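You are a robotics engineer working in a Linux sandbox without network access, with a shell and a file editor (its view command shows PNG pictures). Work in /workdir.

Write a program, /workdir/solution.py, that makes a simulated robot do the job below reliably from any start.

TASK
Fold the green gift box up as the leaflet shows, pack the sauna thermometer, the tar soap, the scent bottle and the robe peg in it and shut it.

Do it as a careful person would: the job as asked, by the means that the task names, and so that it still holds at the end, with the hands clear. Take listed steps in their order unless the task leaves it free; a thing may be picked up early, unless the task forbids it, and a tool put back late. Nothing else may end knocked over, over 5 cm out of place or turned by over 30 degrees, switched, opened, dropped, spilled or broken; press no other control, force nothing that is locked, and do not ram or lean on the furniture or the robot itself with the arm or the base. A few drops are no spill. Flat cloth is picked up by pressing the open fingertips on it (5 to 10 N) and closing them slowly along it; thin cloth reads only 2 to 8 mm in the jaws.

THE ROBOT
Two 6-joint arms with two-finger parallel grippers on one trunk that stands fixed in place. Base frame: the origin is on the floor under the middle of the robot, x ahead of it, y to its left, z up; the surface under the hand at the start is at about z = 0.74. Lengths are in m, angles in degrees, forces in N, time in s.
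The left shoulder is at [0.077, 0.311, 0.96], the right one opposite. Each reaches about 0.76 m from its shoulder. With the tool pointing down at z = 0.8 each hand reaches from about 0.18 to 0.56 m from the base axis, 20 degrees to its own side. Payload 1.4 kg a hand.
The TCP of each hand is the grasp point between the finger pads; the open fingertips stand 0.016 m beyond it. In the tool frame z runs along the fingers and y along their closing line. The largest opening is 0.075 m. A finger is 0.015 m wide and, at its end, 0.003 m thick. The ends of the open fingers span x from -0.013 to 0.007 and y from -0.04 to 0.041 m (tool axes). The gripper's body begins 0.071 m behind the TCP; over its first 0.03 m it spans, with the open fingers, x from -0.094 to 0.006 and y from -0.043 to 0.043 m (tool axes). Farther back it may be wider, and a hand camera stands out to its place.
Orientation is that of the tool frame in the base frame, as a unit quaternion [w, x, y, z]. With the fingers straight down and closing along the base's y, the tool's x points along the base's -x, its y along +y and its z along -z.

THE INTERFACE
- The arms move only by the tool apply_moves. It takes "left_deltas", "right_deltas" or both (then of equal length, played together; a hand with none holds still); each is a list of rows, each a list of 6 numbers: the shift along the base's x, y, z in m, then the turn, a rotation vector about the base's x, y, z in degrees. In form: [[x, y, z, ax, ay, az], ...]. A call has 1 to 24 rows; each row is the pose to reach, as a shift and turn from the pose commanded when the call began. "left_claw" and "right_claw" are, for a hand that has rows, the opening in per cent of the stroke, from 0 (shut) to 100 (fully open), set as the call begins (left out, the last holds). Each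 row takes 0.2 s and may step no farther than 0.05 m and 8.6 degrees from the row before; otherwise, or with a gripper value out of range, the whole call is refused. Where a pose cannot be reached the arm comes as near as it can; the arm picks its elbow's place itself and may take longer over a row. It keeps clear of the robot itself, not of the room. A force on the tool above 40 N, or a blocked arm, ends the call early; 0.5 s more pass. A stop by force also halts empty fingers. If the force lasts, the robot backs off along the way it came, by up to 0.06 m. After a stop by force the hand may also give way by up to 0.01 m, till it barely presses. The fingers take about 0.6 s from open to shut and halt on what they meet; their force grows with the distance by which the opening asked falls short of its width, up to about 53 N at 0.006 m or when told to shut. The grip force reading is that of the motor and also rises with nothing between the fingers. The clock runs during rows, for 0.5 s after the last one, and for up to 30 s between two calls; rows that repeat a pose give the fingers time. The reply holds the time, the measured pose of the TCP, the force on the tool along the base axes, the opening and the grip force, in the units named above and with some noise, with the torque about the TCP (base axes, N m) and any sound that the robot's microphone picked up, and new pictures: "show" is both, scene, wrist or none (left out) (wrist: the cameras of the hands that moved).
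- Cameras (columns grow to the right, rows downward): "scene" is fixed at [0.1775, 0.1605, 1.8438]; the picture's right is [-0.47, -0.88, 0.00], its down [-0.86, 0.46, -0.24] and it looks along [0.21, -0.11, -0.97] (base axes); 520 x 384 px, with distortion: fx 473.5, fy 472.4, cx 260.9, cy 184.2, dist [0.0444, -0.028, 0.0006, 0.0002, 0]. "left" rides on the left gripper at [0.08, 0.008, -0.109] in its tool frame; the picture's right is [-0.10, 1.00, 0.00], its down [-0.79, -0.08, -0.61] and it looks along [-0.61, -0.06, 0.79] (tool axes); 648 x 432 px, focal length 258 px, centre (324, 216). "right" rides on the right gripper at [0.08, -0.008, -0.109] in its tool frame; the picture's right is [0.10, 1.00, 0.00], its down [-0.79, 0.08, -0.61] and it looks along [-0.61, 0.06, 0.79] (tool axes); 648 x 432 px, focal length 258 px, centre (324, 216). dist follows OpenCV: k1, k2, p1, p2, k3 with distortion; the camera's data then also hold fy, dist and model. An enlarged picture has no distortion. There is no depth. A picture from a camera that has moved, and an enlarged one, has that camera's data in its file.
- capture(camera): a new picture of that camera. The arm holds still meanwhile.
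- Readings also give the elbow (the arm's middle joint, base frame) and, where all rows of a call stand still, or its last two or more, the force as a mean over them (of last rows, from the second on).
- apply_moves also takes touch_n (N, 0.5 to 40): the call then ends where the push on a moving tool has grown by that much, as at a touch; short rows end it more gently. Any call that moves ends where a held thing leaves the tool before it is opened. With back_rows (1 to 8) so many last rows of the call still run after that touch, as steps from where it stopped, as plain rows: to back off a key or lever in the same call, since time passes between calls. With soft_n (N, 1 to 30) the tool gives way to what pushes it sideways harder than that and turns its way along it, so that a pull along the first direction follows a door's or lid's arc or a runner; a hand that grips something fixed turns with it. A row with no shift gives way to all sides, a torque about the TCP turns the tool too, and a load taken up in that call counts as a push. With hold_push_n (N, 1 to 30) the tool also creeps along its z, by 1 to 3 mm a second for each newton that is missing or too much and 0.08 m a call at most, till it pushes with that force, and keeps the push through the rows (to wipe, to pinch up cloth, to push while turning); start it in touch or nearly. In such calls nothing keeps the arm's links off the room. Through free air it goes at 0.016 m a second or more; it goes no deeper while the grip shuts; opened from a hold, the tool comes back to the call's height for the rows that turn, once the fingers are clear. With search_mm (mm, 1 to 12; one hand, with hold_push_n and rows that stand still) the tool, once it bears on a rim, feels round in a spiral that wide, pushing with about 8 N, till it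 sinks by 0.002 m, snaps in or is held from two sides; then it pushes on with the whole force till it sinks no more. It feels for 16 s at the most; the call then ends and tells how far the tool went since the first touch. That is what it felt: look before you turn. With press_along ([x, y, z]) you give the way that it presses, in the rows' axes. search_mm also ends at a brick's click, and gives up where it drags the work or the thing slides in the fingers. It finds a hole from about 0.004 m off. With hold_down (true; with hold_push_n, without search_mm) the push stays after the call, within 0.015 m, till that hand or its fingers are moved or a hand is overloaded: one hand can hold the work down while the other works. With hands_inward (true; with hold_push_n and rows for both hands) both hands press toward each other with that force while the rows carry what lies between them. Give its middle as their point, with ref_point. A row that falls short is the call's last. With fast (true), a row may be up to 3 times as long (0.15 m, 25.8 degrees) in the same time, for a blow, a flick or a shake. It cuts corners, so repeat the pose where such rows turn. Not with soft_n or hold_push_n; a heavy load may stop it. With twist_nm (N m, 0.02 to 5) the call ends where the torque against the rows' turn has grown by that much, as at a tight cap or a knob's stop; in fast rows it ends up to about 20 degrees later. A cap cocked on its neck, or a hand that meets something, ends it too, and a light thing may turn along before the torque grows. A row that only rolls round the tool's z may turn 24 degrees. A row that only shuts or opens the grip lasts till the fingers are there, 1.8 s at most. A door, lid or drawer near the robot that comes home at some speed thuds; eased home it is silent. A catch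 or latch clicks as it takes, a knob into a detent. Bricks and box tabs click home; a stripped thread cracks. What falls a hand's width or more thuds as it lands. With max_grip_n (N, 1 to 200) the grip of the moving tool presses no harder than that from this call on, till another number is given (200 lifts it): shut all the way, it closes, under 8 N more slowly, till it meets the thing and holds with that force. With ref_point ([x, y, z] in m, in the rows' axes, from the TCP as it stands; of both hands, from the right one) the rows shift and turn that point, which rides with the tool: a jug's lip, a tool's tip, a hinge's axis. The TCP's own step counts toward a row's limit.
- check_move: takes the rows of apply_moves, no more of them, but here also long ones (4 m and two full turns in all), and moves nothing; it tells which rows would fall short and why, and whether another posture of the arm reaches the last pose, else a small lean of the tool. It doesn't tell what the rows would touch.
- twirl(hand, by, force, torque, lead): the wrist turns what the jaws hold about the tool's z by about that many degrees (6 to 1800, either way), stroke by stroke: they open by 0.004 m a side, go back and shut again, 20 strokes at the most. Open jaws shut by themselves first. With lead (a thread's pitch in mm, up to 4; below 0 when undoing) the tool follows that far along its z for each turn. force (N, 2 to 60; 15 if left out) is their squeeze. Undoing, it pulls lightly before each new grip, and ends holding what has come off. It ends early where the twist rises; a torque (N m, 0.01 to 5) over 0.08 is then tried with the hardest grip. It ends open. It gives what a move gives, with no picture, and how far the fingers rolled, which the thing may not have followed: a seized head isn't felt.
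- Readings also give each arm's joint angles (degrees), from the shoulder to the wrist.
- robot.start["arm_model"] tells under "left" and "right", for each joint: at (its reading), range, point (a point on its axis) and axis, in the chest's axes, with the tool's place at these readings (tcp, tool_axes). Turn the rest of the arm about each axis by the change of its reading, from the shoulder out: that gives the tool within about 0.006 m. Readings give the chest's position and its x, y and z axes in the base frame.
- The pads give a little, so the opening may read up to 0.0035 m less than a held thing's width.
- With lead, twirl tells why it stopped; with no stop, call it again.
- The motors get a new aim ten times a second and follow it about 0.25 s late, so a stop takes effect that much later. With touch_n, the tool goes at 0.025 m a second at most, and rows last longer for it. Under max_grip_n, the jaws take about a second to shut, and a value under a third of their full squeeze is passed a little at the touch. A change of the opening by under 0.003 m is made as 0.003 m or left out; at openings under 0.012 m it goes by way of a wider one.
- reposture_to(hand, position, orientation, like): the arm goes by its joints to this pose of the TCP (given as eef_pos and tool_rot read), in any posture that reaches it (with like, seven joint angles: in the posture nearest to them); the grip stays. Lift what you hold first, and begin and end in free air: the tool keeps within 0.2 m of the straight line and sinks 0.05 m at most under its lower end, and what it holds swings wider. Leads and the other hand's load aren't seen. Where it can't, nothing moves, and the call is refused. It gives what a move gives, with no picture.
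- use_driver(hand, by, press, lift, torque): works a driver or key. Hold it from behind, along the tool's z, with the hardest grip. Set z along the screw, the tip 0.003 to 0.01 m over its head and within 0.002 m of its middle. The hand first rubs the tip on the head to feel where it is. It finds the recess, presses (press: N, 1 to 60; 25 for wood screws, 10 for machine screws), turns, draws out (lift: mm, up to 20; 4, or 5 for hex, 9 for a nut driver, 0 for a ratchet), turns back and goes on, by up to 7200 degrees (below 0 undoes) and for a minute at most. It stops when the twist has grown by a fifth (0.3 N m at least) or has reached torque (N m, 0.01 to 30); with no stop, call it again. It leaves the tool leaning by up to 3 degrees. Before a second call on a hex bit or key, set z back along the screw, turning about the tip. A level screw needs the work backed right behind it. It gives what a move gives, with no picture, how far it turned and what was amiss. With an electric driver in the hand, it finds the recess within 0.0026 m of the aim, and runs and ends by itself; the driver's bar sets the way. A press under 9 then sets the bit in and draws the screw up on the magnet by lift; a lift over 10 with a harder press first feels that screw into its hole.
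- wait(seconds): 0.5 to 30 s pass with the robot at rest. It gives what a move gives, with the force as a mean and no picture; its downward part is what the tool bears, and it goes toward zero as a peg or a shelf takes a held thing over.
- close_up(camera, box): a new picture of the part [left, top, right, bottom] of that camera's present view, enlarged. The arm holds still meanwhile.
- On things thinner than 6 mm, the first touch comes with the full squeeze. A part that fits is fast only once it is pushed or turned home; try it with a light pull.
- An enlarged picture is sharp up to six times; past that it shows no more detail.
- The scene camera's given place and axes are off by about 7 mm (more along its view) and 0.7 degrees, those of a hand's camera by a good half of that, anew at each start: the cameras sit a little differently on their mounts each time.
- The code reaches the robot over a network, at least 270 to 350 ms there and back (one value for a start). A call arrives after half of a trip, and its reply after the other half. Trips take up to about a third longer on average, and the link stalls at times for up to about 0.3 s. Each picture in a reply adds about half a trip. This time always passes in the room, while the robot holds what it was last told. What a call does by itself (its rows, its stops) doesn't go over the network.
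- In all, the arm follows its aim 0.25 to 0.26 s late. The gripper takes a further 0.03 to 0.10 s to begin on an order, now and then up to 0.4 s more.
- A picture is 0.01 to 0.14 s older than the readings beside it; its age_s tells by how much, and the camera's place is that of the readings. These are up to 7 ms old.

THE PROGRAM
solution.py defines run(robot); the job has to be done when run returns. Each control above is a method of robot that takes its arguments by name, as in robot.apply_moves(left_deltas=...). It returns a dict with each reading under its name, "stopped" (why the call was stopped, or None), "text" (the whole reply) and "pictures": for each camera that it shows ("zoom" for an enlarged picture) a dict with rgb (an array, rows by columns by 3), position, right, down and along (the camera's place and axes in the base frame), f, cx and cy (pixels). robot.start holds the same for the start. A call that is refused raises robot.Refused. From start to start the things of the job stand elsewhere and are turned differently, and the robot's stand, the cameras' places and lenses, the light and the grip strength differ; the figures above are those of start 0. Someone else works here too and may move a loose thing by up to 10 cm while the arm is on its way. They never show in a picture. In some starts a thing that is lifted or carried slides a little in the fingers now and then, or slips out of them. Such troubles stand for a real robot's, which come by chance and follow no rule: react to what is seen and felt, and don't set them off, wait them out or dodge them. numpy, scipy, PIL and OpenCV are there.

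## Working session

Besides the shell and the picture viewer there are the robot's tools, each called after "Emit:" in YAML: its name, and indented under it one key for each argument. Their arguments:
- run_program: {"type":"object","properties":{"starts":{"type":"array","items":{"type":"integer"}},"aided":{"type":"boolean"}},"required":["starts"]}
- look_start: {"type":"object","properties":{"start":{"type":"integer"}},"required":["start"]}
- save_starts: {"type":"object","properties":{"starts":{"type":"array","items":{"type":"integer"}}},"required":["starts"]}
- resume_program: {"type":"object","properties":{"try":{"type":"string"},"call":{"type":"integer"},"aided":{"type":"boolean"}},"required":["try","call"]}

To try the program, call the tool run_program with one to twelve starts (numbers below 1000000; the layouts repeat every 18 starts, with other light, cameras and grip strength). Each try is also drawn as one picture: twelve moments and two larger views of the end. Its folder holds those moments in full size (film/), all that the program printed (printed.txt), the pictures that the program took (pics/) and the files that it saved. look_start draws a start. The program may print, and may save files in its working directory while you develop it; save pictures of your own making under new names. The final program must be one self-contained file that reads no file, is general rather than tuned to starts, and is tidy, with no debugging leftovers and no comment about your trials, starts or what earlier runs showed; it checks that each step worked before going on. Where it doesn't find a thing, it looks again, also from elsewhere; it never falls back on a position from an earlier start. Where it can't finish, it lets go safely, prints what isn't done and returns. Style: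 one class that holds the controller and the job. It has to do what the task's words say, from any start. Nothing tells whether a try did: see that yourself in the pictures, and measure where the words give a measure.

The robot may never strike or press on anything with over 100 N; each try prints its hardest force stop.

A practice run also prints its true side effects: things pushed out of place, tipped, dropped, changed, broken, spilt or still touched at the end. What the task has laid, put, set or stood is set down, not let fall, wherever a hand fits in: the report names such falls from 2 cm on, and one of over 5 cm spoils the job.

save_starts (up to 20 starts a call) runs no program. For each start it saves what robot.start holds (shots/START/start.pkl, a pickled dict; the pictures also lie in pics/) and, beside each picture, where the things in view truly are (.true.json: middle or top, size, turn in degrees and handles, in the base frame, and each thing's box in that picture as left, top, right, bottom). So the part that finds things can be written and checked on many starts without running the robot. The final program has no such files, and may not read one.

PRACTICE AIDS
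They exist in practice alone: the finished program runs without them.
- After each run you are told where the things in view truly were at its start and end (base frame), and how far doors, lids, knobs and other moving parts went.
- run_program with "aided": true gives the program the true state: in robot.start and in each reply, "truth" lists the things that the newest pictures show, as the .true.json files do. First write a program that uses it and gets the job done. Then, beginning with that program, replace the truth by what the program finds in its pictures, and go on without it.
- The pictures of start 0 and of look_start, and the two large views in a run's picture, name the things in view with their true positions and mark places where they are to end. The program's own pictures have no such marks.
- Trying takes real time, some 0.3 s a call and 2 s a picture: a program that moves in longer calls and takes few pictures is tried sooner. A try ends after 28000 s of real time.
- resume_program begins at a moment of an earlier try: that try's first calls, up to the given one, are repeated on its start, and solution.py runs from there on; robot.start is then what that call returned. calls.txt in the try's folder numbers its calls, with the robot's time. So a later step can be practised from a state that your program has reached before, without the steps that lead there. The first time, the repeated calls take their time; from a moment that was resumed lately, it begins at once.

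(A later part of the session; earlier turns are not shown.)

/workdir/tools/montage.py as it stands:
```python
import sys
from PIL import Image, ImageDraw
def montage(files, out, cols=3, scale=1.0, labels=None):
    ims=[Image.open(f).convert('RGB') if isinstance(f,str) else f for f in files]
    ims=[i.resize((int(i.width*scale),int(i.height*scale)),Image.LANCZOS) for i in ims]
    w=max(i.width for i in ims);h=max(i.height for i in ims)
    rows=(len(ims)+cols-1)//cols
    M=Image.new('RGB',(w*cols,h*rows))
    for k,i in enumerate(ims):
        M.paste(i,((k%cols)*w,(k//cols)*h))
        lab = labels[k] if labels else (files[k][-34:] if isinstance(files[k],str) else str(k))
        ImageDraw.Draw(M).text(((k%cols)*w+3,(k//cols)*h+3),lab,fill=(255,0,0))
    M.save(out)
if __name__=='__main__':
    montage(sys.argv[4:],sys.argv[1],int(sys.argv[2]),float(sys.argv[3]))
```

Emit:
run_program:
  starts: [0]

```text
start 0: the program ran to its end; ended at 4 s after 8 calls; force stops 0; side effects: none; picture: runs/003_start0/film.png
truly, at the start (base frame, m): green gift box middle [0.347, 0.009, 0.741], turned -166.0 degrees; sauna thermometer middle [0.52, 0.206, 0.752], turned 115.0 degrees; green gift box inside top [0.348, 0.008, 0.743], turned -166.0 degrees; tar soap middle [0.466, 0.365, 0.752], turned -55.0 degrees; scent bottle middle [0.255, -0.38, 0.752], turned -120.0 degrees; robe peg middle [0.385, -0.379, 0.755], turned 104.0 degrees; green gift box lid middle [0.396, -0.191, 0.741], turned to 0.0 degrees (shut 90.0, open 0.0); green gift box right lid wing middle [0.285, -0.222, 0.741], turned to 0.0 degrees (shut 90.0, open 0.0); green gift box back wall middle [0.372, -0.094, 0.741], turned to -0.0 degrees (shut 90.0, open 0.0); green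 gift box right back ear middle [0.25, -0.123, 0.741], turned to 0.0 degrees (shut 90.0, open 0.0); green gift box lid flap middle [0.419, -0.284, 0.741], turned to 0.0 degrees (shut 90.0, open 0.0); green gift box left lid wing middle [0.509, -0.167, 0.741], turned to 0.0 degrees (shut 90.0, open 0.0); green gift box left back ear middle [0.494, -0.063, 0.741], turned to 0.0 degrees (shut 90.0, open 0.0); green gift box right side middle [0.225, -0.021, 0.741], turned to 0.0 degrees (shut 90.0, open 0.0); green gift box left side middle [0.469, 0.039, 0.741], turned to 0.0 degrees (shut 90.0, open 0.0); green gift box front wall middle [0.322, 0.112, 0.741], turned to -0.0 degrees (shut 90.0, open 0.0)
truly, at the end (base frame, m): green gift box middle [0.347, 0.009, 0.741], turned -166.0 degrees; sauna thermometer middle [0.52, 0.206, 0.752], turned 115.0 degrees; green gift box inside top [0.348, 0.008, 0.743], turned -166.0 degrees; tar soap middle [0.466, 0.365, 0.752], turned -55.0 degrees; scent bottle middle [0.255, -0.38, 0.752], turned -120.0 degrees; robe peg middle [0.385, -0.379, 0.755], turned 104.0 degrees; green gift box lid middle [0.396, -0.191, 0.741], turned to 0.0 degrees (shut 90.0, open 0.0); green gift box right lid wing middle [0.285, -0.222, 0.741], turned to 0.0 degrees (shut 90.0, open 0.0); green gift box back wall middle [0.372, -0.094, 0.741], turned to -0.0 degrees (shut 90.0, open 0.0); green gift box right back ear middle [0.25, -0.123, 0.741], turned to 0.0 degrees (shut 90.0, open 0.0); green gift box lid flap middle [0.419, -0.284, 0.741], turned to 0.0 degrees (shut 90.0, open 0.0); green gift box left lid wing middle [0.509, -0.167, 0.741], turned to 0.0 degrees (shut 90.0, open 0.0); green gift box left back ear middle [0.494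, -0.063, 0.741], turned to 0.0 degrees (shut 90.0, open 0.0); green gift box right side middle [0.225, -0.021, 0.741], turned to 0.0 degrees (shut 90.0, open 0.0); green gift box left side middle [0.469, 0.039, 0.741], turned to 0.0 degrees (shut 90.0, open 0.0); green gift box front wall middle [0.322, 0.112, 0.741], turned to -0.0 degrees (shut 90.0, open 0.0)
truly, parts that move: green gift box lid turns from 90 (shut) to 0 (open) degrees: 0 at the start, 0 to 0 on the way, 0 at the end; green gift box right lid wing turns from 90 (shut) to 0 (open) degrees: 0 at the start, 0 to 0 on the way, 0 at the end; green gift box back wall turns from 90 (shut) to 0 (open) degrees: -0 at the start, -0 to -0 on the way, -0 at the end; green gift box right back ear turns from 90 (shut) to 0 (open) degrees: 0 at the start, 0 to 0 on the way, 0 at the end; green gift box lid flap turns from 90 (shut) to 0 (open) degrees: 0 at the start, 0 to 0 on the way, 0 at the end; green gift box left lid wing turns from 90 (shut) to 0 (open) degrees: 0 at the start, 0 to 0 on the way, 0 at the end; green gift box left back ear turns from 90 (shut) to 0 (open) degrees: 0 at the start, 0 to 0 on the way, 0 at the end; green gift box right side turns from 90 (shut) to 0 (open) degrees: 0 at the start, 0 to 0 on the way, 0 at the end
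(385, 520, 3) 2.27 times; it has an f, cx and cy of its own
(385, 520, 3) 5.83 times; it has an f, cx and cy of its own
(385, 520, 3) 5.51 times; it has an f, cx and cy of its own
(385, 520, 3) 5.55 times; it has an f, cx and cy of its own
(385, 520, 3) 4.81 times; it has an f, cx and cy of its own
(385, 520, 3) 4.73 times; it has an f, cx and cy of its own
(385, 520, 3) 3.21 times; it has an f, cx and cy of its own
(385, 520, 3) 2.85 times; it has an f, cx and cy of its own
dict_keys(['stopped', 'text', '2.85 times; it has an f, cx and cy of its own', 'pictures'])
```

```bash
cd /workdir; ls -R runs/003_start0 | head -50; cat runs/003_start0/calls.txt; python3 tools/montage.py view/a.png 3 1.2 runs/003_start0/pics/00[1-6]_*.png;  python3 tools/montage.py view/b.png 2 1.5 runs/003_start0/pics/00[7-8]_*.png
```

```text
runs/003_start0:
calls.txt
film
film.png
pics
printed.txt
solution.py

runs/003_start0/film:
00_0s.png
01_0s.png
02_0s.png
03_0s.png
04_0s.png
05_0s.png
06_4s.png
07_4s.png
08_4s.png
09_4s.png
10_4s.png
11_4s.png

runs/003_start0/pics:
000_left.json
000_left.png
000_right.json
000_right.png
000_scene.json
000_scene.png
001_zoom.json
001_zoom.png
002_zoom.json
002_zoom.png
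003_zoom.json
003_zoom.png
004_zoom.json
004_zoom.png
005_zoom.json
005_zoom.png
006_zoom.json
006_zoom.png
007_zoom.json
007_zoom.png
008_zoom.json
008_zoom.png
1 0.2 s close_up
2 0.7 s close_up
3 1.2 s close_up
4 1.7 s close_up
5 2.2 s close_up
6 2.7 s close_up
7 3.2 s close_up
8 3.7 s close_up
```

View /workdir/view/a.png

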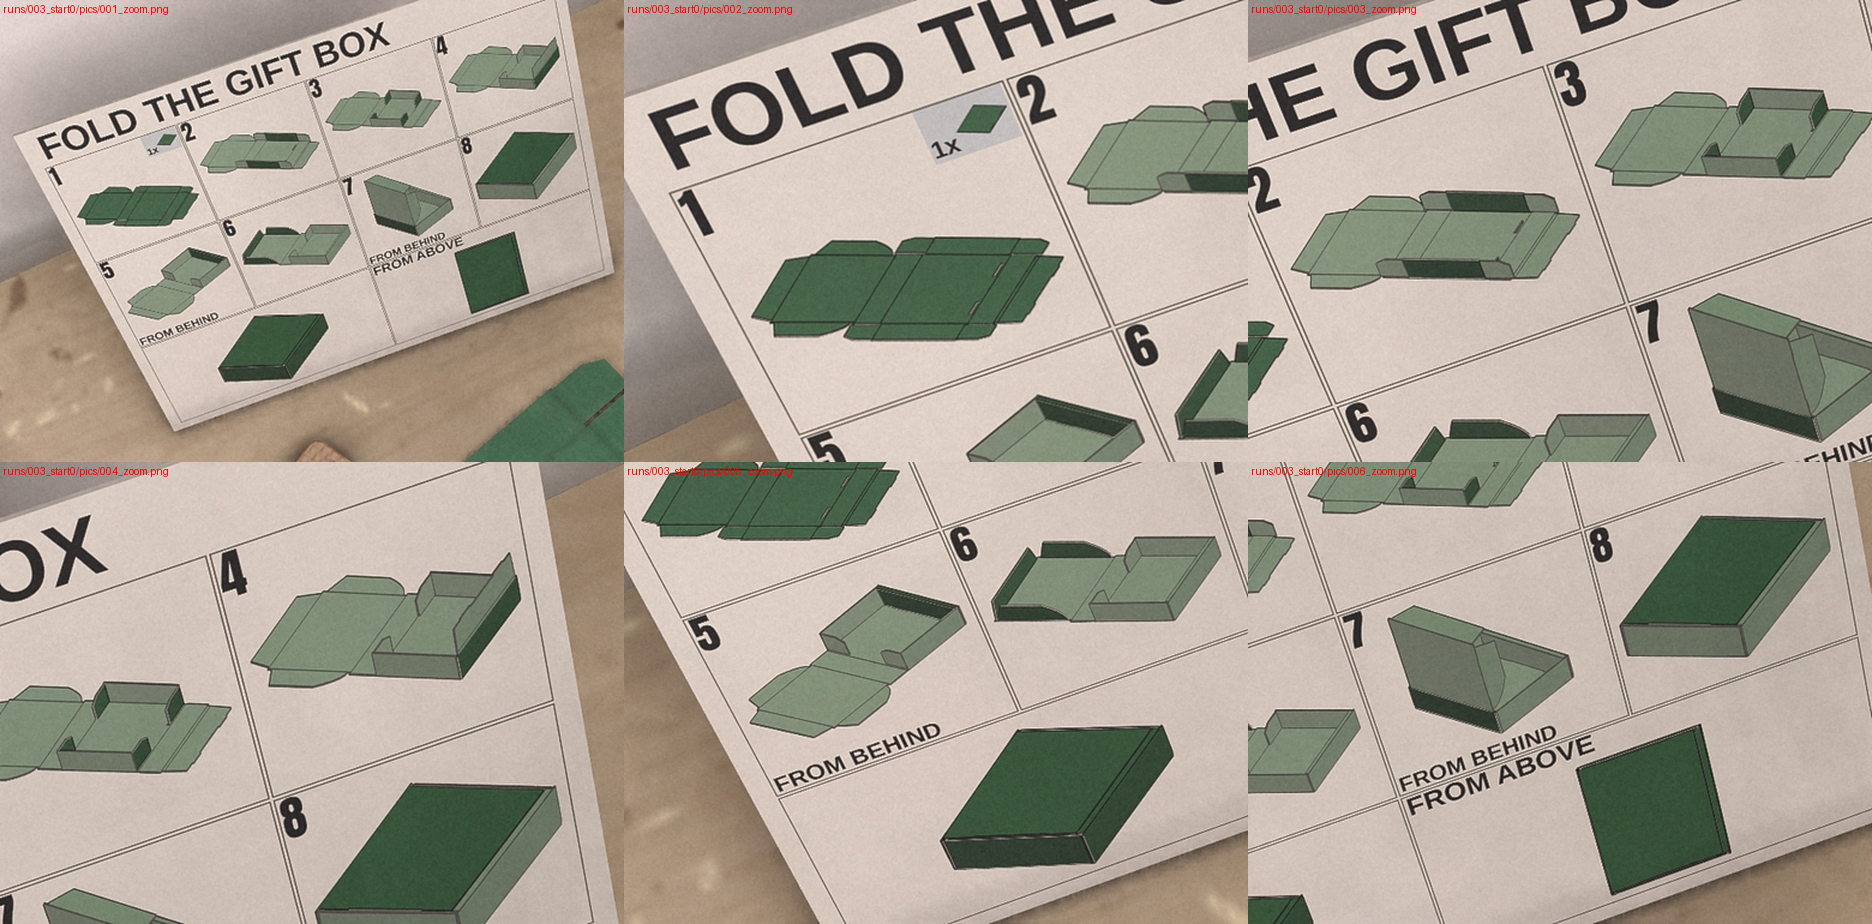

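View /workdir/view/b.png

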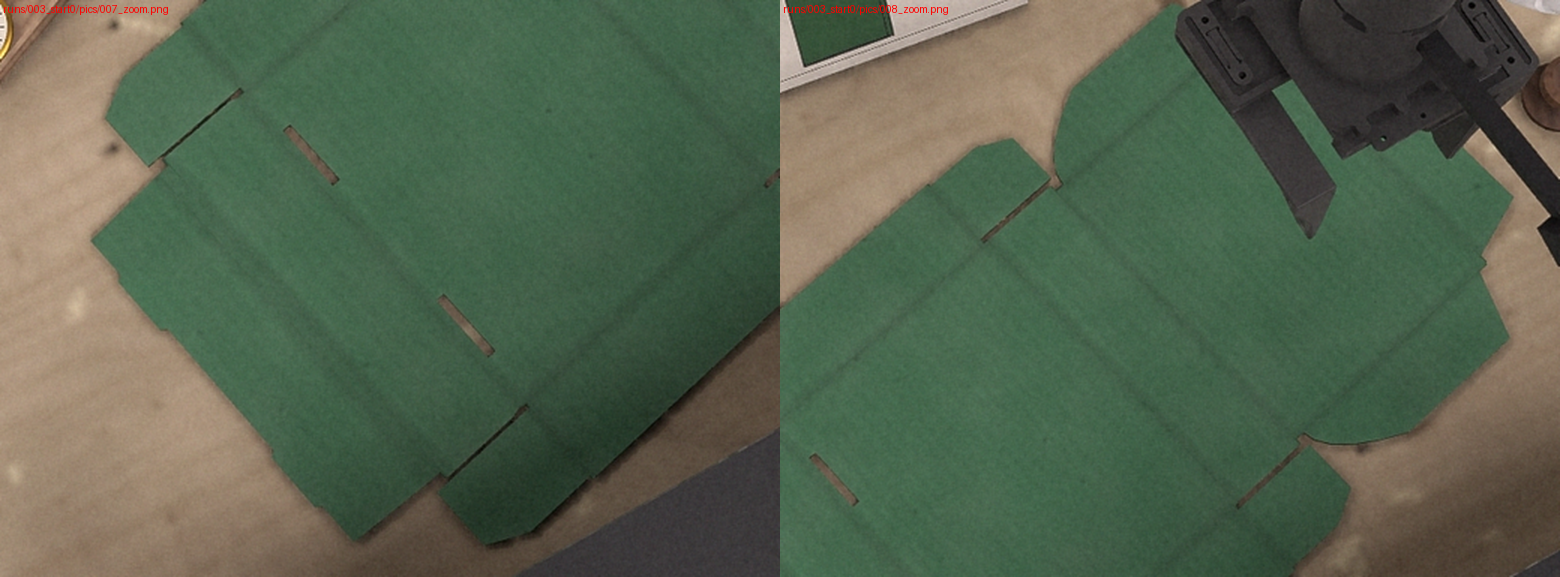

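```bash
cd /workdir; pip list 2>/dev/null | head -30; python3 - <<'EOF'
import json,glob,numpy as np,collections
D=collections.defaultdict(list)
for s in range(18):
    seen={}
    for c in ['scene','left','right']:
        for t in json.load(open(f'shots/{s}/pics/000_{c}.true.json'))['things']:
            seen[t['name']]=t
    b=seen['green gift box']; c=np.array(b['centre'])
    d=np.array(seen['green gift box lid flap']['pivot'])-np.array(seen['green gift box back wall']['pivot']) if 'green gift box lid flap' in seen and 'green gift box back wall' in seen else None
    a=np.radians(b['yaw'])
    if d is not None: a=np.arctan2(d[1],d[0])-np.pi/2
    R=np.array([[np.cos(a),-np.sin(a),0],[np.sin(a),np.cos(a),0],[0,0,1]])
    for n,t in seen.items():
        if 'pivot' in t:
            D[n].append(np.r_[(t['centre']-c)@R,(t['pivot']-c)@R,np.array(t['axis'])@R,t['shut_open'],((t['handles'][0]-c)@R if 'handles' in t else [0,0,0])])
    print(s,[n for n in seen if 'gift' not in n])
np.set_printoptions(precision=4,suppress=True,linewidth=200)
for n,v in D.items(): print(n,len(v),np.mean(v,0))
EOF
```

```text
0 ['sauna thermometer', 'tar soap', 'scent bottle', 'robe peg']
1 ['sauna thermometer', 'tar soap', 'scent bottle', 'robe peg']
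2 ['sauna thermometer', 'tar soap', 'scent bottle', 'robe peg']
3 ['sauna thermometer', 'tar soap', 'scent bottle', 'robe peg']
4 ['sauna thermometer', 'tar soap', 'scent bottle', 'robe peg']
5 ['sauna thermometer', 'tar soap', 'scent bottle', 'robe peg']
6 ['sauna thermometer', 'tar soap', 'scent bottle', 'robe peg']
7 ['sauna thermometer', 'tar soap', 'scent bottle', 'robe peg']
8 ['sauna thermometer', 'tar soap', 'scent bottle', 'robe peg']
9 ['sauna thermometer', 'tar soap', 'scent bottle', 'robe peg']
10 ['sauna thermometer', 'tar soap', 'scent bottle', 'robe peg']
11 ['sauna thermometer', 'tar soap', 'scent bottle', 'robe peg']
12 ['sauna thermometer', 'tar soap', 'scent bottle', 'robe peg']
13 ['sauna thermometer', 'tar soap', 'scent bottle', 'robe peg']
14 ['sauna thermometer', 'tar soap', 'scent bottle', 'robe peg']
15 ['sauna thermometer', 'tar soap', 'scent bottle', 'robe peg']
16 ['sauna thermometer', 'tar soap', 'scent bottle', 'robe peg']
17 ['sauna thermometer', 'tar soap', 'scent bottle', 'robe peg']
green gift box lid 14 [-0.0004  0.2063  0.0001 -0.0002  0.1295  0.      0.9997  0.0033  0.     90.      0.      0.      0.      0.    ]
green gift box right lid wing 12 [ 0.1152  0.2098  0.      0.0966  0.2066  0.      0.0026 -1.      0.     90.      0.      0.1288  0.2206  0.    ]
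green gift box back wall 18 [-0.0001  0.1058  0.     -0.0001  0.0816  0.      1.0003  0.003   0.     90.      0.      0.      0.      0.    ]
green gift box right back ear 16 [ 0.1253  0.1056  0.      0.1262  0.0786  0.      1.0001  0.0031  0.     90.      0.      0.1211  0.1261  0.    ]
green gift box lid flap 11 [-0.0001  0.3024  0.0001 -0.      0.2826  0.0001  0.9997  0.0018  0.     90.      0.     -0.0003  0.3145  0.0001]
green gift box left lid wing 7 [-0.1158  0.2092  0.     -0.0974  0.2063  0.     -0.0038  1.0003  0.     90.      0.     -0.1294  0.2202  0.    ]
green gift box left back ear 11 [-0.1257  0.105   0.     -0.1266  0.0782  0.      1.0005  0.0039  0.     90.      0.     -0.1161  0.1254  0.    ]
green gift box right side 15 [ 0.1255  0.0003  0.      0.1014  0.0003  0.      0.0023 -1.0001  0.     90.      0.      0.      0.      0.    ]
green gift box left side 8 [-0.1255 -0.0001  0.     -0.1015  0.0002  0.     -0.0026  1.0009  0.     90.      0.      0.      0.      0.    ]
green gift box front wall 16 [ 0.0002 -0.1057  0.0001  0.0003 -0.0813  0.     -1.0004 -0.0033  0.     90.      0.      0.      0.      0.    ]
green gift box wall top 15 [ 0.0003 -0.133   0.0001  0.0004 -0.1295  0.0001 -1.0005 -0.0031  0.     90.      0.      0.      0.      0.    ]
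green gift box inner wall 15 [ 0.0005 -0.16    0.0001  0.0002 -0.1362  0.0001 -1.0005 -0.0031  0.     90.      0.      0.0005 -0.1755  0.0001]
green gift box right front ear 16 [ 0.1258 -0.1072  0.0001  0.1264 -0.0778  0.     -1.0004 -0.0026  0.     90.      0.      0.1216 -0.13    0.0001]
green gift box left front ear 6 [-0.1253 -0.1074  0.     -0.1261 -0.0782  0.     -1.0016 -0.0043  0.     90.      0.     -0.1155 -0.1302  0.    ]
```

```bash
cd /workdir; cat > solution.py <<'EOF'
import numpy as np, pickle
def run(robot):
    rows=[[0,-0.03*(i+1),0.005*(i+1),0,0,0] for i in range(10)]
    r=robot.apply_moves(right_deltas=rows,show='both')
    print(r['text'])
    P=[]
    for cx,cy in [(235,235),(255,265),(225,205),(275,160),(320,235),(320,130),(375,190),(370,140),(300,200)]:
        r=robot.close_up(camera='scene',box=[cx-45,cy-33,cx+45,cy+33])
        P.append(r['pictures']['zoom'])
    for cx,cy in [(172,184),(120,235),(440,165),(412,122)]:
        r=robot.close_up(camera='scene',box=[cx-45,cy-33,cx+45,cy+33])
    r=robot.close_up(camera='scene',box=[180,90,420,300])
    P.append(r['pictures']['zoom'])
    pickle.dump(P,open('zooms.pkl','wb'))
    r=robot.close_up(camera='right',box=[224,130,424,260])
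    r=robot.apply_moves(right_deltas=[[0]*6]*4,right_claw=0,show='wrist')
    print(r['text'])
    r=robot.close_up(camera='right',box=[224,130,424,260])
EOF
```

```text
(no output)
```

Emit:
run_program:
  starts: [0]

```text
start 0: the program ran to its end; ended at 13 s after 18 calls; force stops 0; side effects: none; picture: runs/004_start0/film.png
truly, at the start (base frame, m): green gift box middle [0.347, 0.009, 0.741], turned -166.0 degrees; sauna thermometer middle [0.52, 0.206, 0.752], turned 115.0 degrees; green gift box inside top [0.348, 0.008, 0.743], turned -166.0 degrees; tar soap middle [0.466, 0.365, 0.752], turned -55.0 degrees; scent bottle middle [0.255, -0.38, 0.752], turned -120.0 degrees; robe peg middle [0.385, -0.379, 0.755], turned 104.0 degrees; green gift box lid middle [0.396, -0.191, 0.741], turned to 0.0 degrees (shut 90.0, open 0.0); green gift box right lid wing middle [0.285, -0.222, 0.741], turned to 0.0 degrees (shut 90.0, open 0.0); green gift box back wall middle [0.372, -0.094, 0.741], turned to -0.0 degrees (shut 90.0, open 0.0); green gift box right back ear middle [0.25, -0.123, 0.741], turned to 0.0 degrees (shut 90.0, open 0.0); green gift box lid flap middle [0.419, -0.284, 0.741], turned to 0.0 degrees (shut 90.0, open 0.0); green gift box left lid wing middle [0.509, -0.167, 0.741], turned to 0.0 degrees (shut 90.0, open 0.0); green gift box left back ear middle [0.494, -0.063, 0.741], turned to 0.0 degrees (shut 90.0, open 0.0); green gift box right side middle [0.225, -0.021, 0.741], turned to 0.0 degrees (shut 90.0, open 0.0); green gift box left side middle [0.469, 0.039, 0.741], turned to 0.0 degrees (shut 90.0, open 0.0); green gift box front wall middle [0.322, 0.112, 0.741], turned to -0.0 degrees (shut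 90.0, open 0.0)
truly, at the end (base frame, m): green gift box middle [0.347, 0.009, 0.741], turned -166.0 degrees; sauna thermometer middle [0.52, 0.206, 0.752], turned 115.0 degrees; green gift box inside top [0.348, 0.008, 0.743], turned -166.0 degrees; tar soap middle [0.466, 0.365, 0.752], turned -55.0 degrees; scent bottle middle [0.255, -0.38, 0.752], turned -120.0 degrees; robe peg middle [0.385, -0.379, 0.755], turned 104.0 degrees; green gift box lid flap middle [0.419, -0.284, 0.741], turned to 0.0 degrees (shut 90.0, open 0.0); green gift box right lid wing middle [0.285, -0.222, 0.741], turned to 0.0 degrees (shut 90.0, open 0.0); green gift box lid middle [0.396, -0.191, 0.741], turned to 0.0 degrees (shut 90.0, open 0.0); green gift box inner wall middle [0.309, 0.165, 0.741], turned to -0.0 degrees (shut 90.0, open 0.0); green gift box wall top middle [0.316, 0.139, 0.741], turned to -0.0 degrees (shut 90.0, open 0.0); gift tag pack middle [0.705, 0.63, 0.76], turned -81.0 degrees; green gift box left front ear middle [0.444, 0.143, 0.741], turned to -0.0 degrees (shut 90.0, open 0.0); green gift box left lid wing middle [0.509, -0.167, 0.741], turned to 0.0 degrees (shut 90.0, open 0.0); green gift box front wall middle [0.322, 0.112, 0.741], turned to -0.0 degrees (shut 90.0, open 0.0)
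truly, parts that move: green gift box lid turns from 90 (shut) to 0 (open) degrees: 0 at the start, 0 to 0 on the way, 0 at the end; green gift box right lid wing turns from 90 (shut) to 0 (open) degrees: 0 at the start, 0 to 0 on the way, 0 at the end; green gift box back wall turns from 90 (shut) to 0 (open) degrees: -0 at the start, -0 to -0 on the way, -0 at the end; green gift box right back ear turns from 90 (shut) to 0 (open) degrees: 0 at the start, 0 to 0 on the way, 0 at the end; green gift box lid flap turns from 90 (shut) to 0 (open) degrees: 0 at the start, 0 to 0 on the way, 0 at the end; green gift box left lid wing turns from 90 (shut) to 0 (open) degrees: 0 at the start, 0 to 0 on the way, 0 at the end; green gift box left back ear turns from 90 (shut) to 0 (open) degrees: 0 at the start, 0 to 0 on the way, 0 at the end; green gift box right side turns from 90 (shut) to 0 (open) degrees: 0 at the start, 0 to 0 on the way, 0 at the end
t: 2.7
left_eef_pos: [0.3398, 0.5064, 0.9526]
left_tool_rot: [0.002, -0.002, 1.0, 0.005]
left_contact_force: [-0.1, -0.8, 0.0]
left_ft_torque: [0.0, -0.01, 0.04]
left_grip_width: 0.0749
left_finger_force: 0.0
left_joint angles: [-32.4, 24.5, 0.0, 80.8, 74.2, 90.4, -32.2]
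left_elbow: [0.1689, 0.3691, 1.2]
right_eef_pos: [0.3505, -0.4781, 1.0032]
right_tool_rot: [0.004, 0.0, 1.0, -0.002]
right_contact_force: [-4.7, 3.0, -2.8]
right_ft_torque: [-0.03, 0.02, -0.04]
right_grip_width: 0.0749
right_finger_force: 0.1
right_joint angles: [-28.1, 24.4, 0.0, 69.5, 85.7, 90.0, -28.1]
right_elbow: [0.1741, -0.361, 1.2001]
right joints allow a turn about the tool's z of: [150.0, -90.0]
chest position: [0.0, 0.0002, 0.9599]
chest axes: [[1.0, 0.0, 0.0], [0.0, 1.0, 0.0], [0.0, 0.0, 1.0]]
t: 12.7
left_eef_pos: [0.3398, 0.5064, 0.9526]
left_tool_rot: [0.002, -0.002, 1.0, 0.005]
left_contact_force: [-0.5, -0.5, -0.8]
left_mean force: [-0.07, -0.09, -0.07]
left_ft_torque: [0.0, 0.0, 0.02]
left_grip_width: 0.0749
left_finger_force: 0.0
left_joint angles: [-32.4, 24.5, 0.0, 80.8, 74.2, 90.4, -32.2]
left_elbow: [0.1689, 0.3691, 1.2]
right_eef_pos: [0.3509, -0.4793, 1.0038]
right_tool_rot: [0.004, 0.001, 1.0, -0.003]
right_contact_force: [-2.4, 1.0, -0.6]
right_mean force: [-1.48, 0.93, -0.88]
right_ft_torque: [-0.04, -0.01, -0.04]
right_grip_width: 0.0
right_finger_force: 35.7
right_joint angles: [-28.2, 24.5, 0.0, 69.2, 85.8, 90.0, -28.1]
right_elbow: [0.1741, -0.361, 1.2001]
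right joints allow a turn about the tool's z of: [150.0, -90.0]
chest position: [0.0, 0.0002, 0.9599]
chest axes: [[1.0, 0.0, 0.0], [0.0, 1.0, 0.0], [0.0, 0.0, 1.0]]
```

```bash
cd /workdir; ls runs/004_start0 runs/004_start0/pics | grep -v json; ls; cat > tools/rect.py <<'EOF'
import numpy as np, cv2, json
from PIL import Image
def load(path):
    p=json.load(open(path.replace('.png','.json')))
    p={k:(np.array(v) if isinstance(v,list) else v) for k,v in p.items()}
    p['rgb']=np.array(Image.open(path).convert('RGB'))
    return p
def project(p,X):
    d=X-p['position']
    x=d@p['right'];y=d@p['down'];z=d@p['along']
    z=np.where(z>1e-3,z,1e-3)
    x=x/z;y=y/z
    if 'dist' in p:
        k1,k2,p1,p2,k3=p['dist'];r=x*x+y*y;g=1+k1*r+k2*r*r+k3*r**3
        x,y=x*g+2*p1*x*y+p2*(r+2*x*x),y*g+p1*(r+2*y*y)+2*p2*x*y
    return np.stack([p['cx']+p['f']*x,p['cy']+p.get('fy',p['f'])*y],-1)
def rectify(p,c,yaw,xr,yr,res,z):
    a=np.radians(yaw);ex=np.array([np.cos(a),np.sin(a),0]);ey=np.array([-np.sin(a),np.cos(a),0])
    xs=np.arange(xr[0],xr[1],res);ys=np.arange(yr[0],yr[1],res)
    # image: columns = box y, rows = box x
    X=np.array([c[0],c[1],z])+xs[:,None,None]*ex+ys[None,:,None]*ey
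    uv=project(p,X).astype(np.float32)-0.5
    im=cv2.remap(p['rgb'],uv[...,0],uv[...,1],cv2.INTER_CUBIC)
    h,w=p['rgb'].shape[:2]
    ok=(uv[...,0]>1)&(uv[...,0]<w-2)&(uv[...,1]>1)&(uv[...,1]<h-2)
    return im,ok
EOF
python3 - <<'EOF'
import sys; sys.path.insert(0,'/workdir/tools')
from rect import *
import glob
fs=sorted(glob.glob('/workdir/runs/004_start0/pics/*zoom.png'))
xr=(-0.17,0.17);yr=(-0.21,0.35);res=0.00033
out=None
for f in [fs[13]]+fs[:9]:
    im,ok=rectify(load(f),(0.347,0.009),-166,xr,yr,res,0.742)
    if out is None: out=im
    else: out[ok]=im[ok]
Image.fromarray(out).save('/workdir/view/a.png')
print(out.shape)
from montage import montage
montage(fs[9:13]+fs[14:16],'/workdir/view/b.png',3,1.0)
EOF
```

```text
runs/004_start0:
calls.txt
film
film.png
pics
printed.txt
solution.py
zooms.pkl

runs/004_start0/pics:
000_left.png
000_right.png
000_scene.png
001_right.png
001_scene.png
002_zoom.png
003_zoom.png
004_zoom.png
005_zoom.png
006_zoom.png
007_zoom.png
008_zoom.png
009_zoom.png
010_zoom.png
011_zoom.png
013_zoom.png
014_zoom.png
015_zoom.png
016_zoom.png
017_zoom.png
018_right.png
019_zoom.png
pics
runs
shots
solution.py
start0
tools
view
(1031, 1697, 3)
```

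View /workdir/view/a.png

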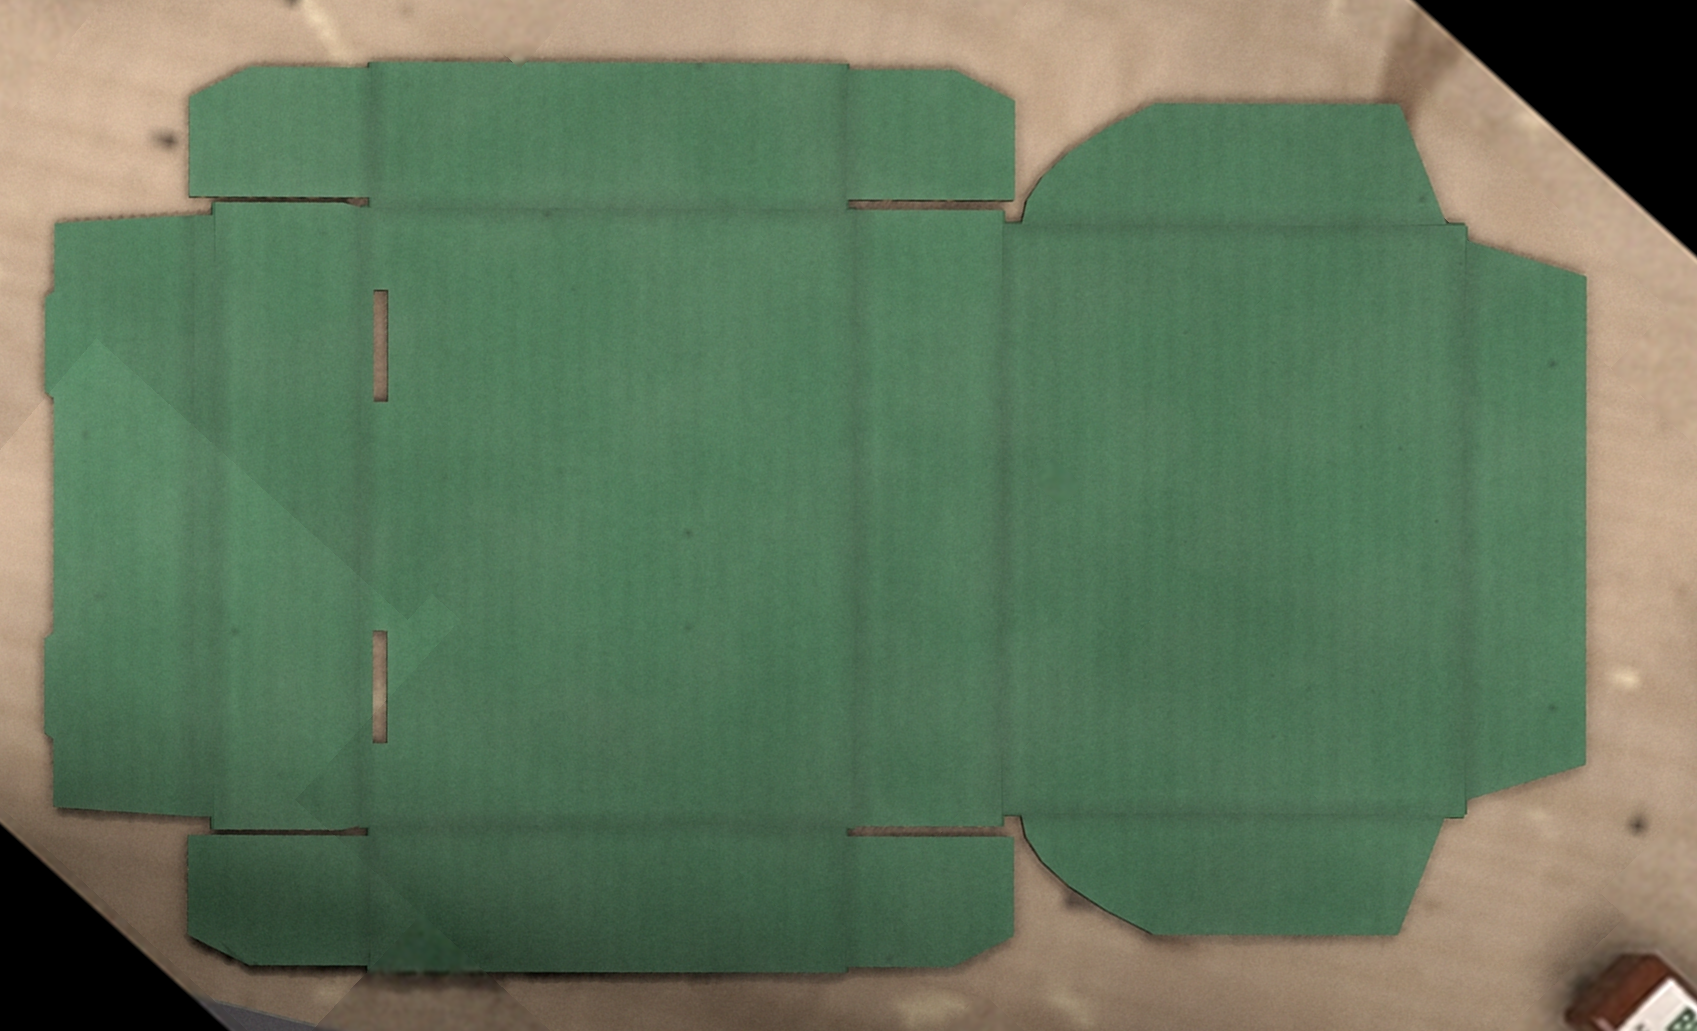

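View /workdir/view/b.png

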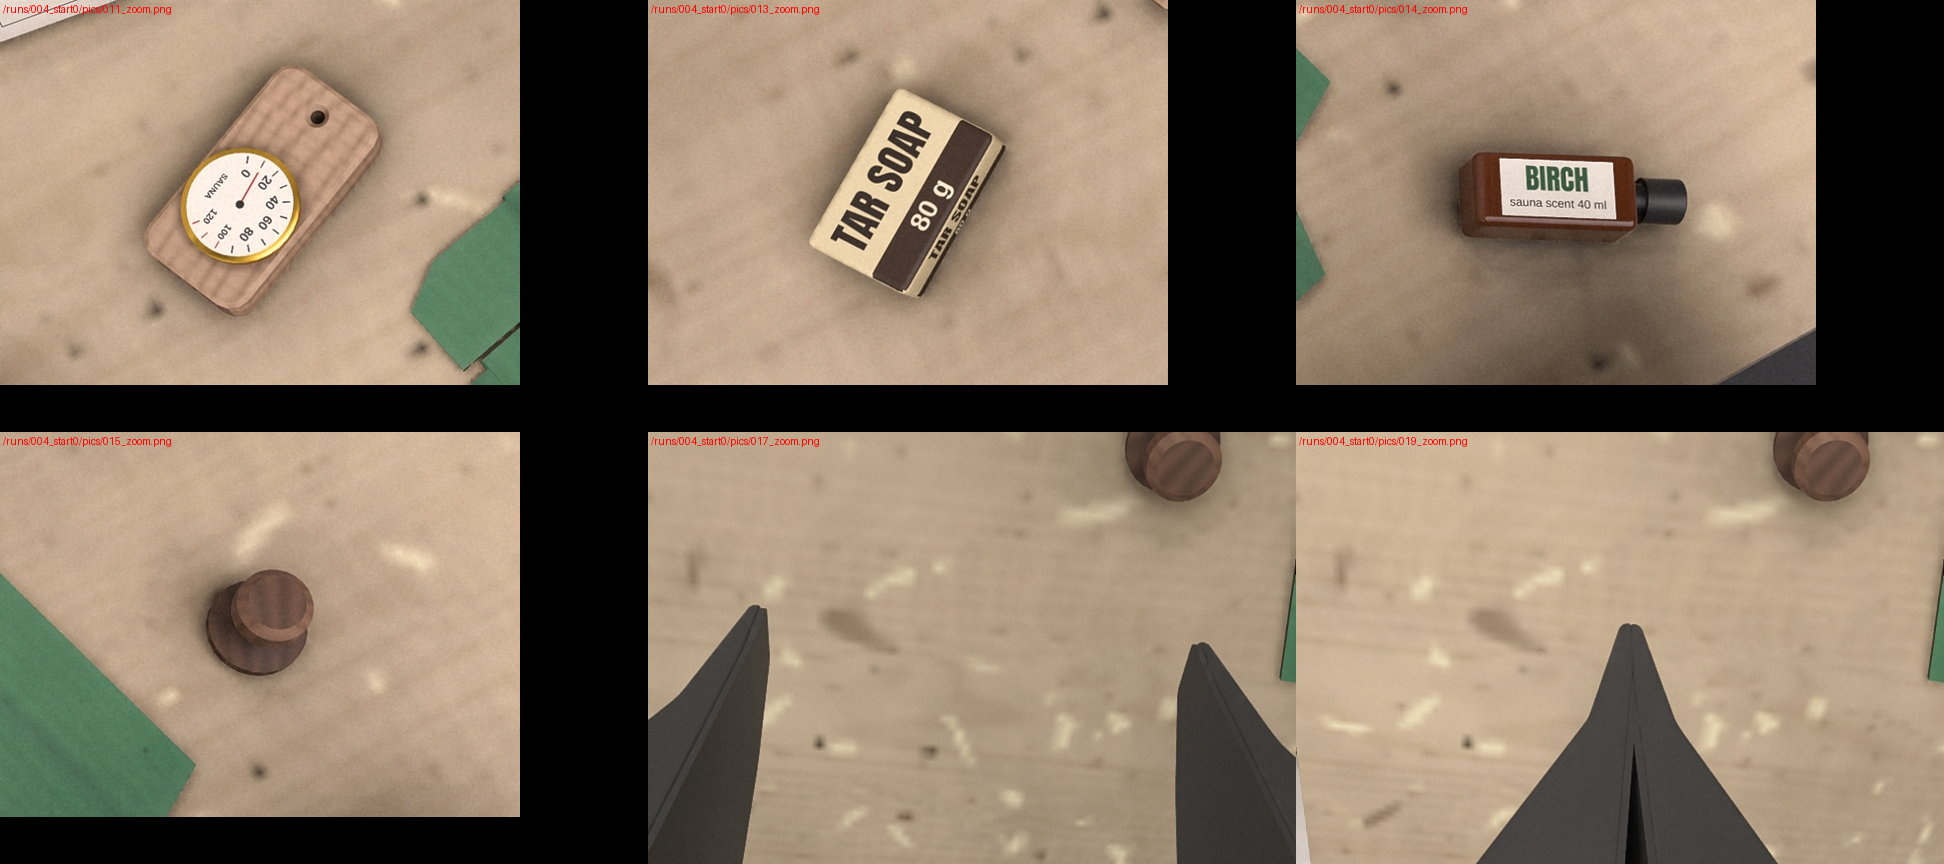

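```bash
cd /workdir; mkdir -p dev; cat > dev/core.py <<'EOF'
import numpy as np, cv2
from scipy.spatial.transform import Rotation as Rot

def rot(axis, deg):
    axis=np.asarray(axis,float)
    return Rot.from_rotvec(axis/np.linalg.norm(axis)*np.radians(deg)).as_matrix()
def pose(R=np.eye(3), p=(0,0,0)):
    T=np.eye(4); T[:3,:3]=R; T[:3,3]=p; return T
def about(point, axis, deg):
    R=rot(axis,deg); point=np.asarray(point,float); return pose(R, point-R@point)
def inv(T):
    return pose(T[:3,:3].T, -T[:3,:3].T@T[:3,3])
def apply(T,P):
    return np.asarray(P,float)@T[:3,:3].T+T[:3,3]
def rotvec(R): return Rot.from_matrix(R).as_rotvec()
def expm(w): return Rot.from_rotvec(w).as_matrix()
def quat(q): return Rot.from_quat([q[1],q[2],q[3],q[0]]).as_matrix()
def unit(v):
    v=np.asarray(v,float); return v/np.linalg.norm(v)
X,Y,Z=np.eye(3)
DOWN=np.diag([-1.,1,-1])

class Kin:
    def __init__(s, model, chest):
        idx=[0,1,3,4,5,6]
        s.at=np.array(model['at'])[idx]; s.rng=np.array(model['range'])[idx]
        s.pt=apply(chest,np.array(model['point'])[idx]); s.ax=np.array(model['axis'])[idx]@chest[:3,:3].T
        s.ax/=np.linalg.norm(s.ax,axis=1)[:,None]
        U,_,V=np.linalg.svd(np.array(model['tool_axes']).T)
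        s.T0=chest@pose(U@V,model['tcp'])
    def fk(s,q,full=False):
        M=np.eye(4); pts=[];axs=[]
        Rs=Rot.from_rotvec(s.ax*np.radians(q-s.at)[:,None]).as_matrix()
        for i in range(6):
            pts.append(M[:3,:3]@s.pt[i]+M[:3,3]); axs.append(M[:3,:3]@s.ax[i])
            M=M@pose(Rs[i],s.pt[i]-Rs[i]@s.pt[i])
        T=M@s.T0
        return (T,np.array(pts),np.array(axs)) if full else T
    def jac(s,q):
        T,p,a=s.fk(q,True)
        return T,np.vstack([np.cross(a,T[:3,3]-p).T,a.T])
    def ik(s,G,q=None,n=60):
        q=(s.at if q is None else q).copy()
        W=np.array([1,1,1,.2,.2,.2])
        for _ in range(n):
            T,J=s.jac(q)
            e=np.r_[G[:3,3]-T[:3,3],rotvec(G[:3,:3]@T[:3,:3].T)]
            if np.abs(e*W).max()<2e-5: break
            Jw=J*W[:,None]
            d=np.degrees(np.linalg.solve(Jw.T@Jw+1e-4*np.eye(6),Jw.T@(e*W)))
            d*=min(1,20/np.abs(d).max())
            q=np.clip(q+d,s.rng[:,0],s.rng[:,1])
        return q,np.linalg.norm(e[:3]),np.degrees(np.linalg.norm(e[3:]))

def cam_pose(p):
    R=np.stack([p['right'],p['down'],p['along']],1); U,_,V=np.linalg.svd(R)
    return pose(U@V,p['position'])
def pixels(p,Pc):
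    z=np.maximum(Pc[...,2],1e-3); x=Pc[...,0]/z; y=Pc[...,1]/z
    if 'dist' in p:
        k1,k2,p1,p2,k3=p['dist'];r=np.minimum(x*x+y*y,1.5);g=1+k1*r+k2*r*r+k3*r**3
        x,y=x*g+2*p1*x*y+p2*(r+2*x*x),y*g+p1*(r+2*y*y)+2*p2*x*y
    return np.stack([p['cx']+p['f']*x,p['cy']+p.get('fy',p['f'])*y],-1)

class Arms:
    """Absolute-pose front end."""
    def __init__(s, robot):
        s.robot=robot; st=robot.start; s.r=dict(st)
        chest=pose(np.array(st['chest axes']).T,st['chest position'])
        s.kin={h:Kin(st['arm_model'][h],chest) for h in ('left','right')} if 'arm_model' in st else None
        s.cmd={h:s.read(h) for h in ('left','right')}
        s.truth={}; s.note(st); s.log=[]
    def note(s,r):
        for t in r.get('truth',[]) or []:
            s.truth[t['name'].replace('green gift box ','')]=t
    def read(s,h): return pose(quat(s.r[h+'_tool_rot']),s.r[h+'_eef_pos'])
    def q(s,h): return np.array(s.r[h+'_joint angles'])[[0,1,3,4,5,6]]
    def force(s,h): return np.array(s.r[h+'_contact_force'])
    def split(s,A,B,step,turn):
        w=rotvec(B[:3,:3]@A[:3,:3].T); d=B[:3,3]-A[:3,3]
        return max(1,int(np.ceil(max(np.linalg.norm(d)/step,np.degrees(np.linalg.norm(w))/turn)-1e-6)))
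    def go(s,left=None,right=None,step=0.03,turn=7,hold=0,**kw):
        ways={h:(w if isinstance(w,list) else [w]) for h,w in (('left',left),('right',right)) if w is not None}
        n=max(len(w) for w in ways.values())
        rows={h:[] for h in ways}; cur={h:s.cmd[h] for h in ways}
        for i in range(n):
            nxt={h:w[min(i,len(w)-1)] for h,w in ways.items()}
            m=max(s.split(cur[h],nxt[h],step,turn) for h in ways)
            for h in ways:
                A,B=cur[h],nxt[h]; w=rotvec(B[:3,:3]@A[:3,:3].T)
                rows[h]+=[pose(expm(w*k/m)@A[:3,:3],A[:3,3]+(B[:3,3]-A[:3,3])*k/m) for k in range(1,m+1)]
            cur=nxt
        for h in ways: rows[h]+=[rows[h][-1]]*hold
        N=len(rows[h])
        for i in range(0,N,24):
            a=dict(kw)
            if i+24<N: a.pop('show',None)
            for h in ways:
                A=s.cmd[h]
                a[h+'_deltas']=[np.r_[T[:3,3]-A[:3,3],np.degrees(rotvec(T[:3,:3]@A[:3,:3].T))].tolist() for T in rows[h][i:i+24]]
            r=s.robot.apply_moves(**a); s.r.update(r); s.note(r)
            for h in ways: s.cmd[h]=rows[h][min(i+24,N)-1]
            if r['stopped']:
                print('STOPPED',r['stopped'])
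                for h in ways: s.cmd[h]=s.read(h)
                break
        return r
    def snap(s,cam):
        r=s.robot.capture(camera=cam); s.note(r); return r['pictures'][cam]
    def box(s):
        b=s.truth['green gift box']
        return pose(rot(Z,b['yaw']),[b['centre'][0],b['centre'][1],0.74])
    def angles(s):
        return {k:t['now'] for k,t in s.truth.items() if 'now' in t}
def tool(p,yaw=0,tilt=0,toward=0):
    """fingers down, turned by yaw; then leaned by tilt so that they point toward the heading 'toward'."""
    d=rot(Z,toward)@X
    return pose(rot(np.cross(d,Z),tilt)@rot(Z,yaw)@DOWN,p)
np.set_printoptions(precision=4,suppress=True,linewidth=200)
EOF
cat > solution.py <<'EOF'
import sys; sys.path.insert(0,'/workdir/dev')
from core import *
import pickle
def run(robot):
    A=Arms(robot); B=A.box(); c=B[:3,3]
    rng=np.random.default_rng(0); D=[]
    for h,sg in (('right',-1),('left',1)):
        A.go(**{h+'_claw':0},**{h:A.cmd[h]})
        for k in range(14):
            while True:
                T=tool(c+[rng.uniform(-.08,.12),rng.uniform(-.1,.1),rng.uniform(.02,.12)],yaw=-sg*45+rng.uniform(-80,80),tilt=rng.uniform(0,35),toward=-sg*60+rng.uniform(-120,120))
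                q,e,er=A.kin[h].ik(T,A.q(h))
                K=A.kin[h]
                if e<1e-3 and er<.3 and (q>K.rng[:,0]+5).all() and (q<K.rng[:,1]-5).all() and apply(T,[[-.1,0,-.15],[.1,0,-.12]])[:,0].max()<c[0]+.2 and apply(T,[[-.1,0,-.15],[.1,0,-.12]])[:,0].min()>.2: break
            r=A.go(**{h:T},show='wrist',hold=1)
            print(h,k,(A.read(h)[:3,3]-T[:3,3])*1000,np.degrees(rotvec(A.read(h)[:3,:3]@T[:3,:3].T)),A.q(h),A.force(h),(K.fk(A.q(h))[:3,3]-A.read(h)[:3,3])*1000)
            D.append(dict(h=h,cmd=T,read=A.read(h),q=A.q(h),pic=r['pictures'][h],B=B))
        A.go(**{h:tool([.35,sg*.42,.95])})
    pickle.dump((robot.start,D),open('cal.pkl','wb'))
EOF
```

```text
(no output)
```

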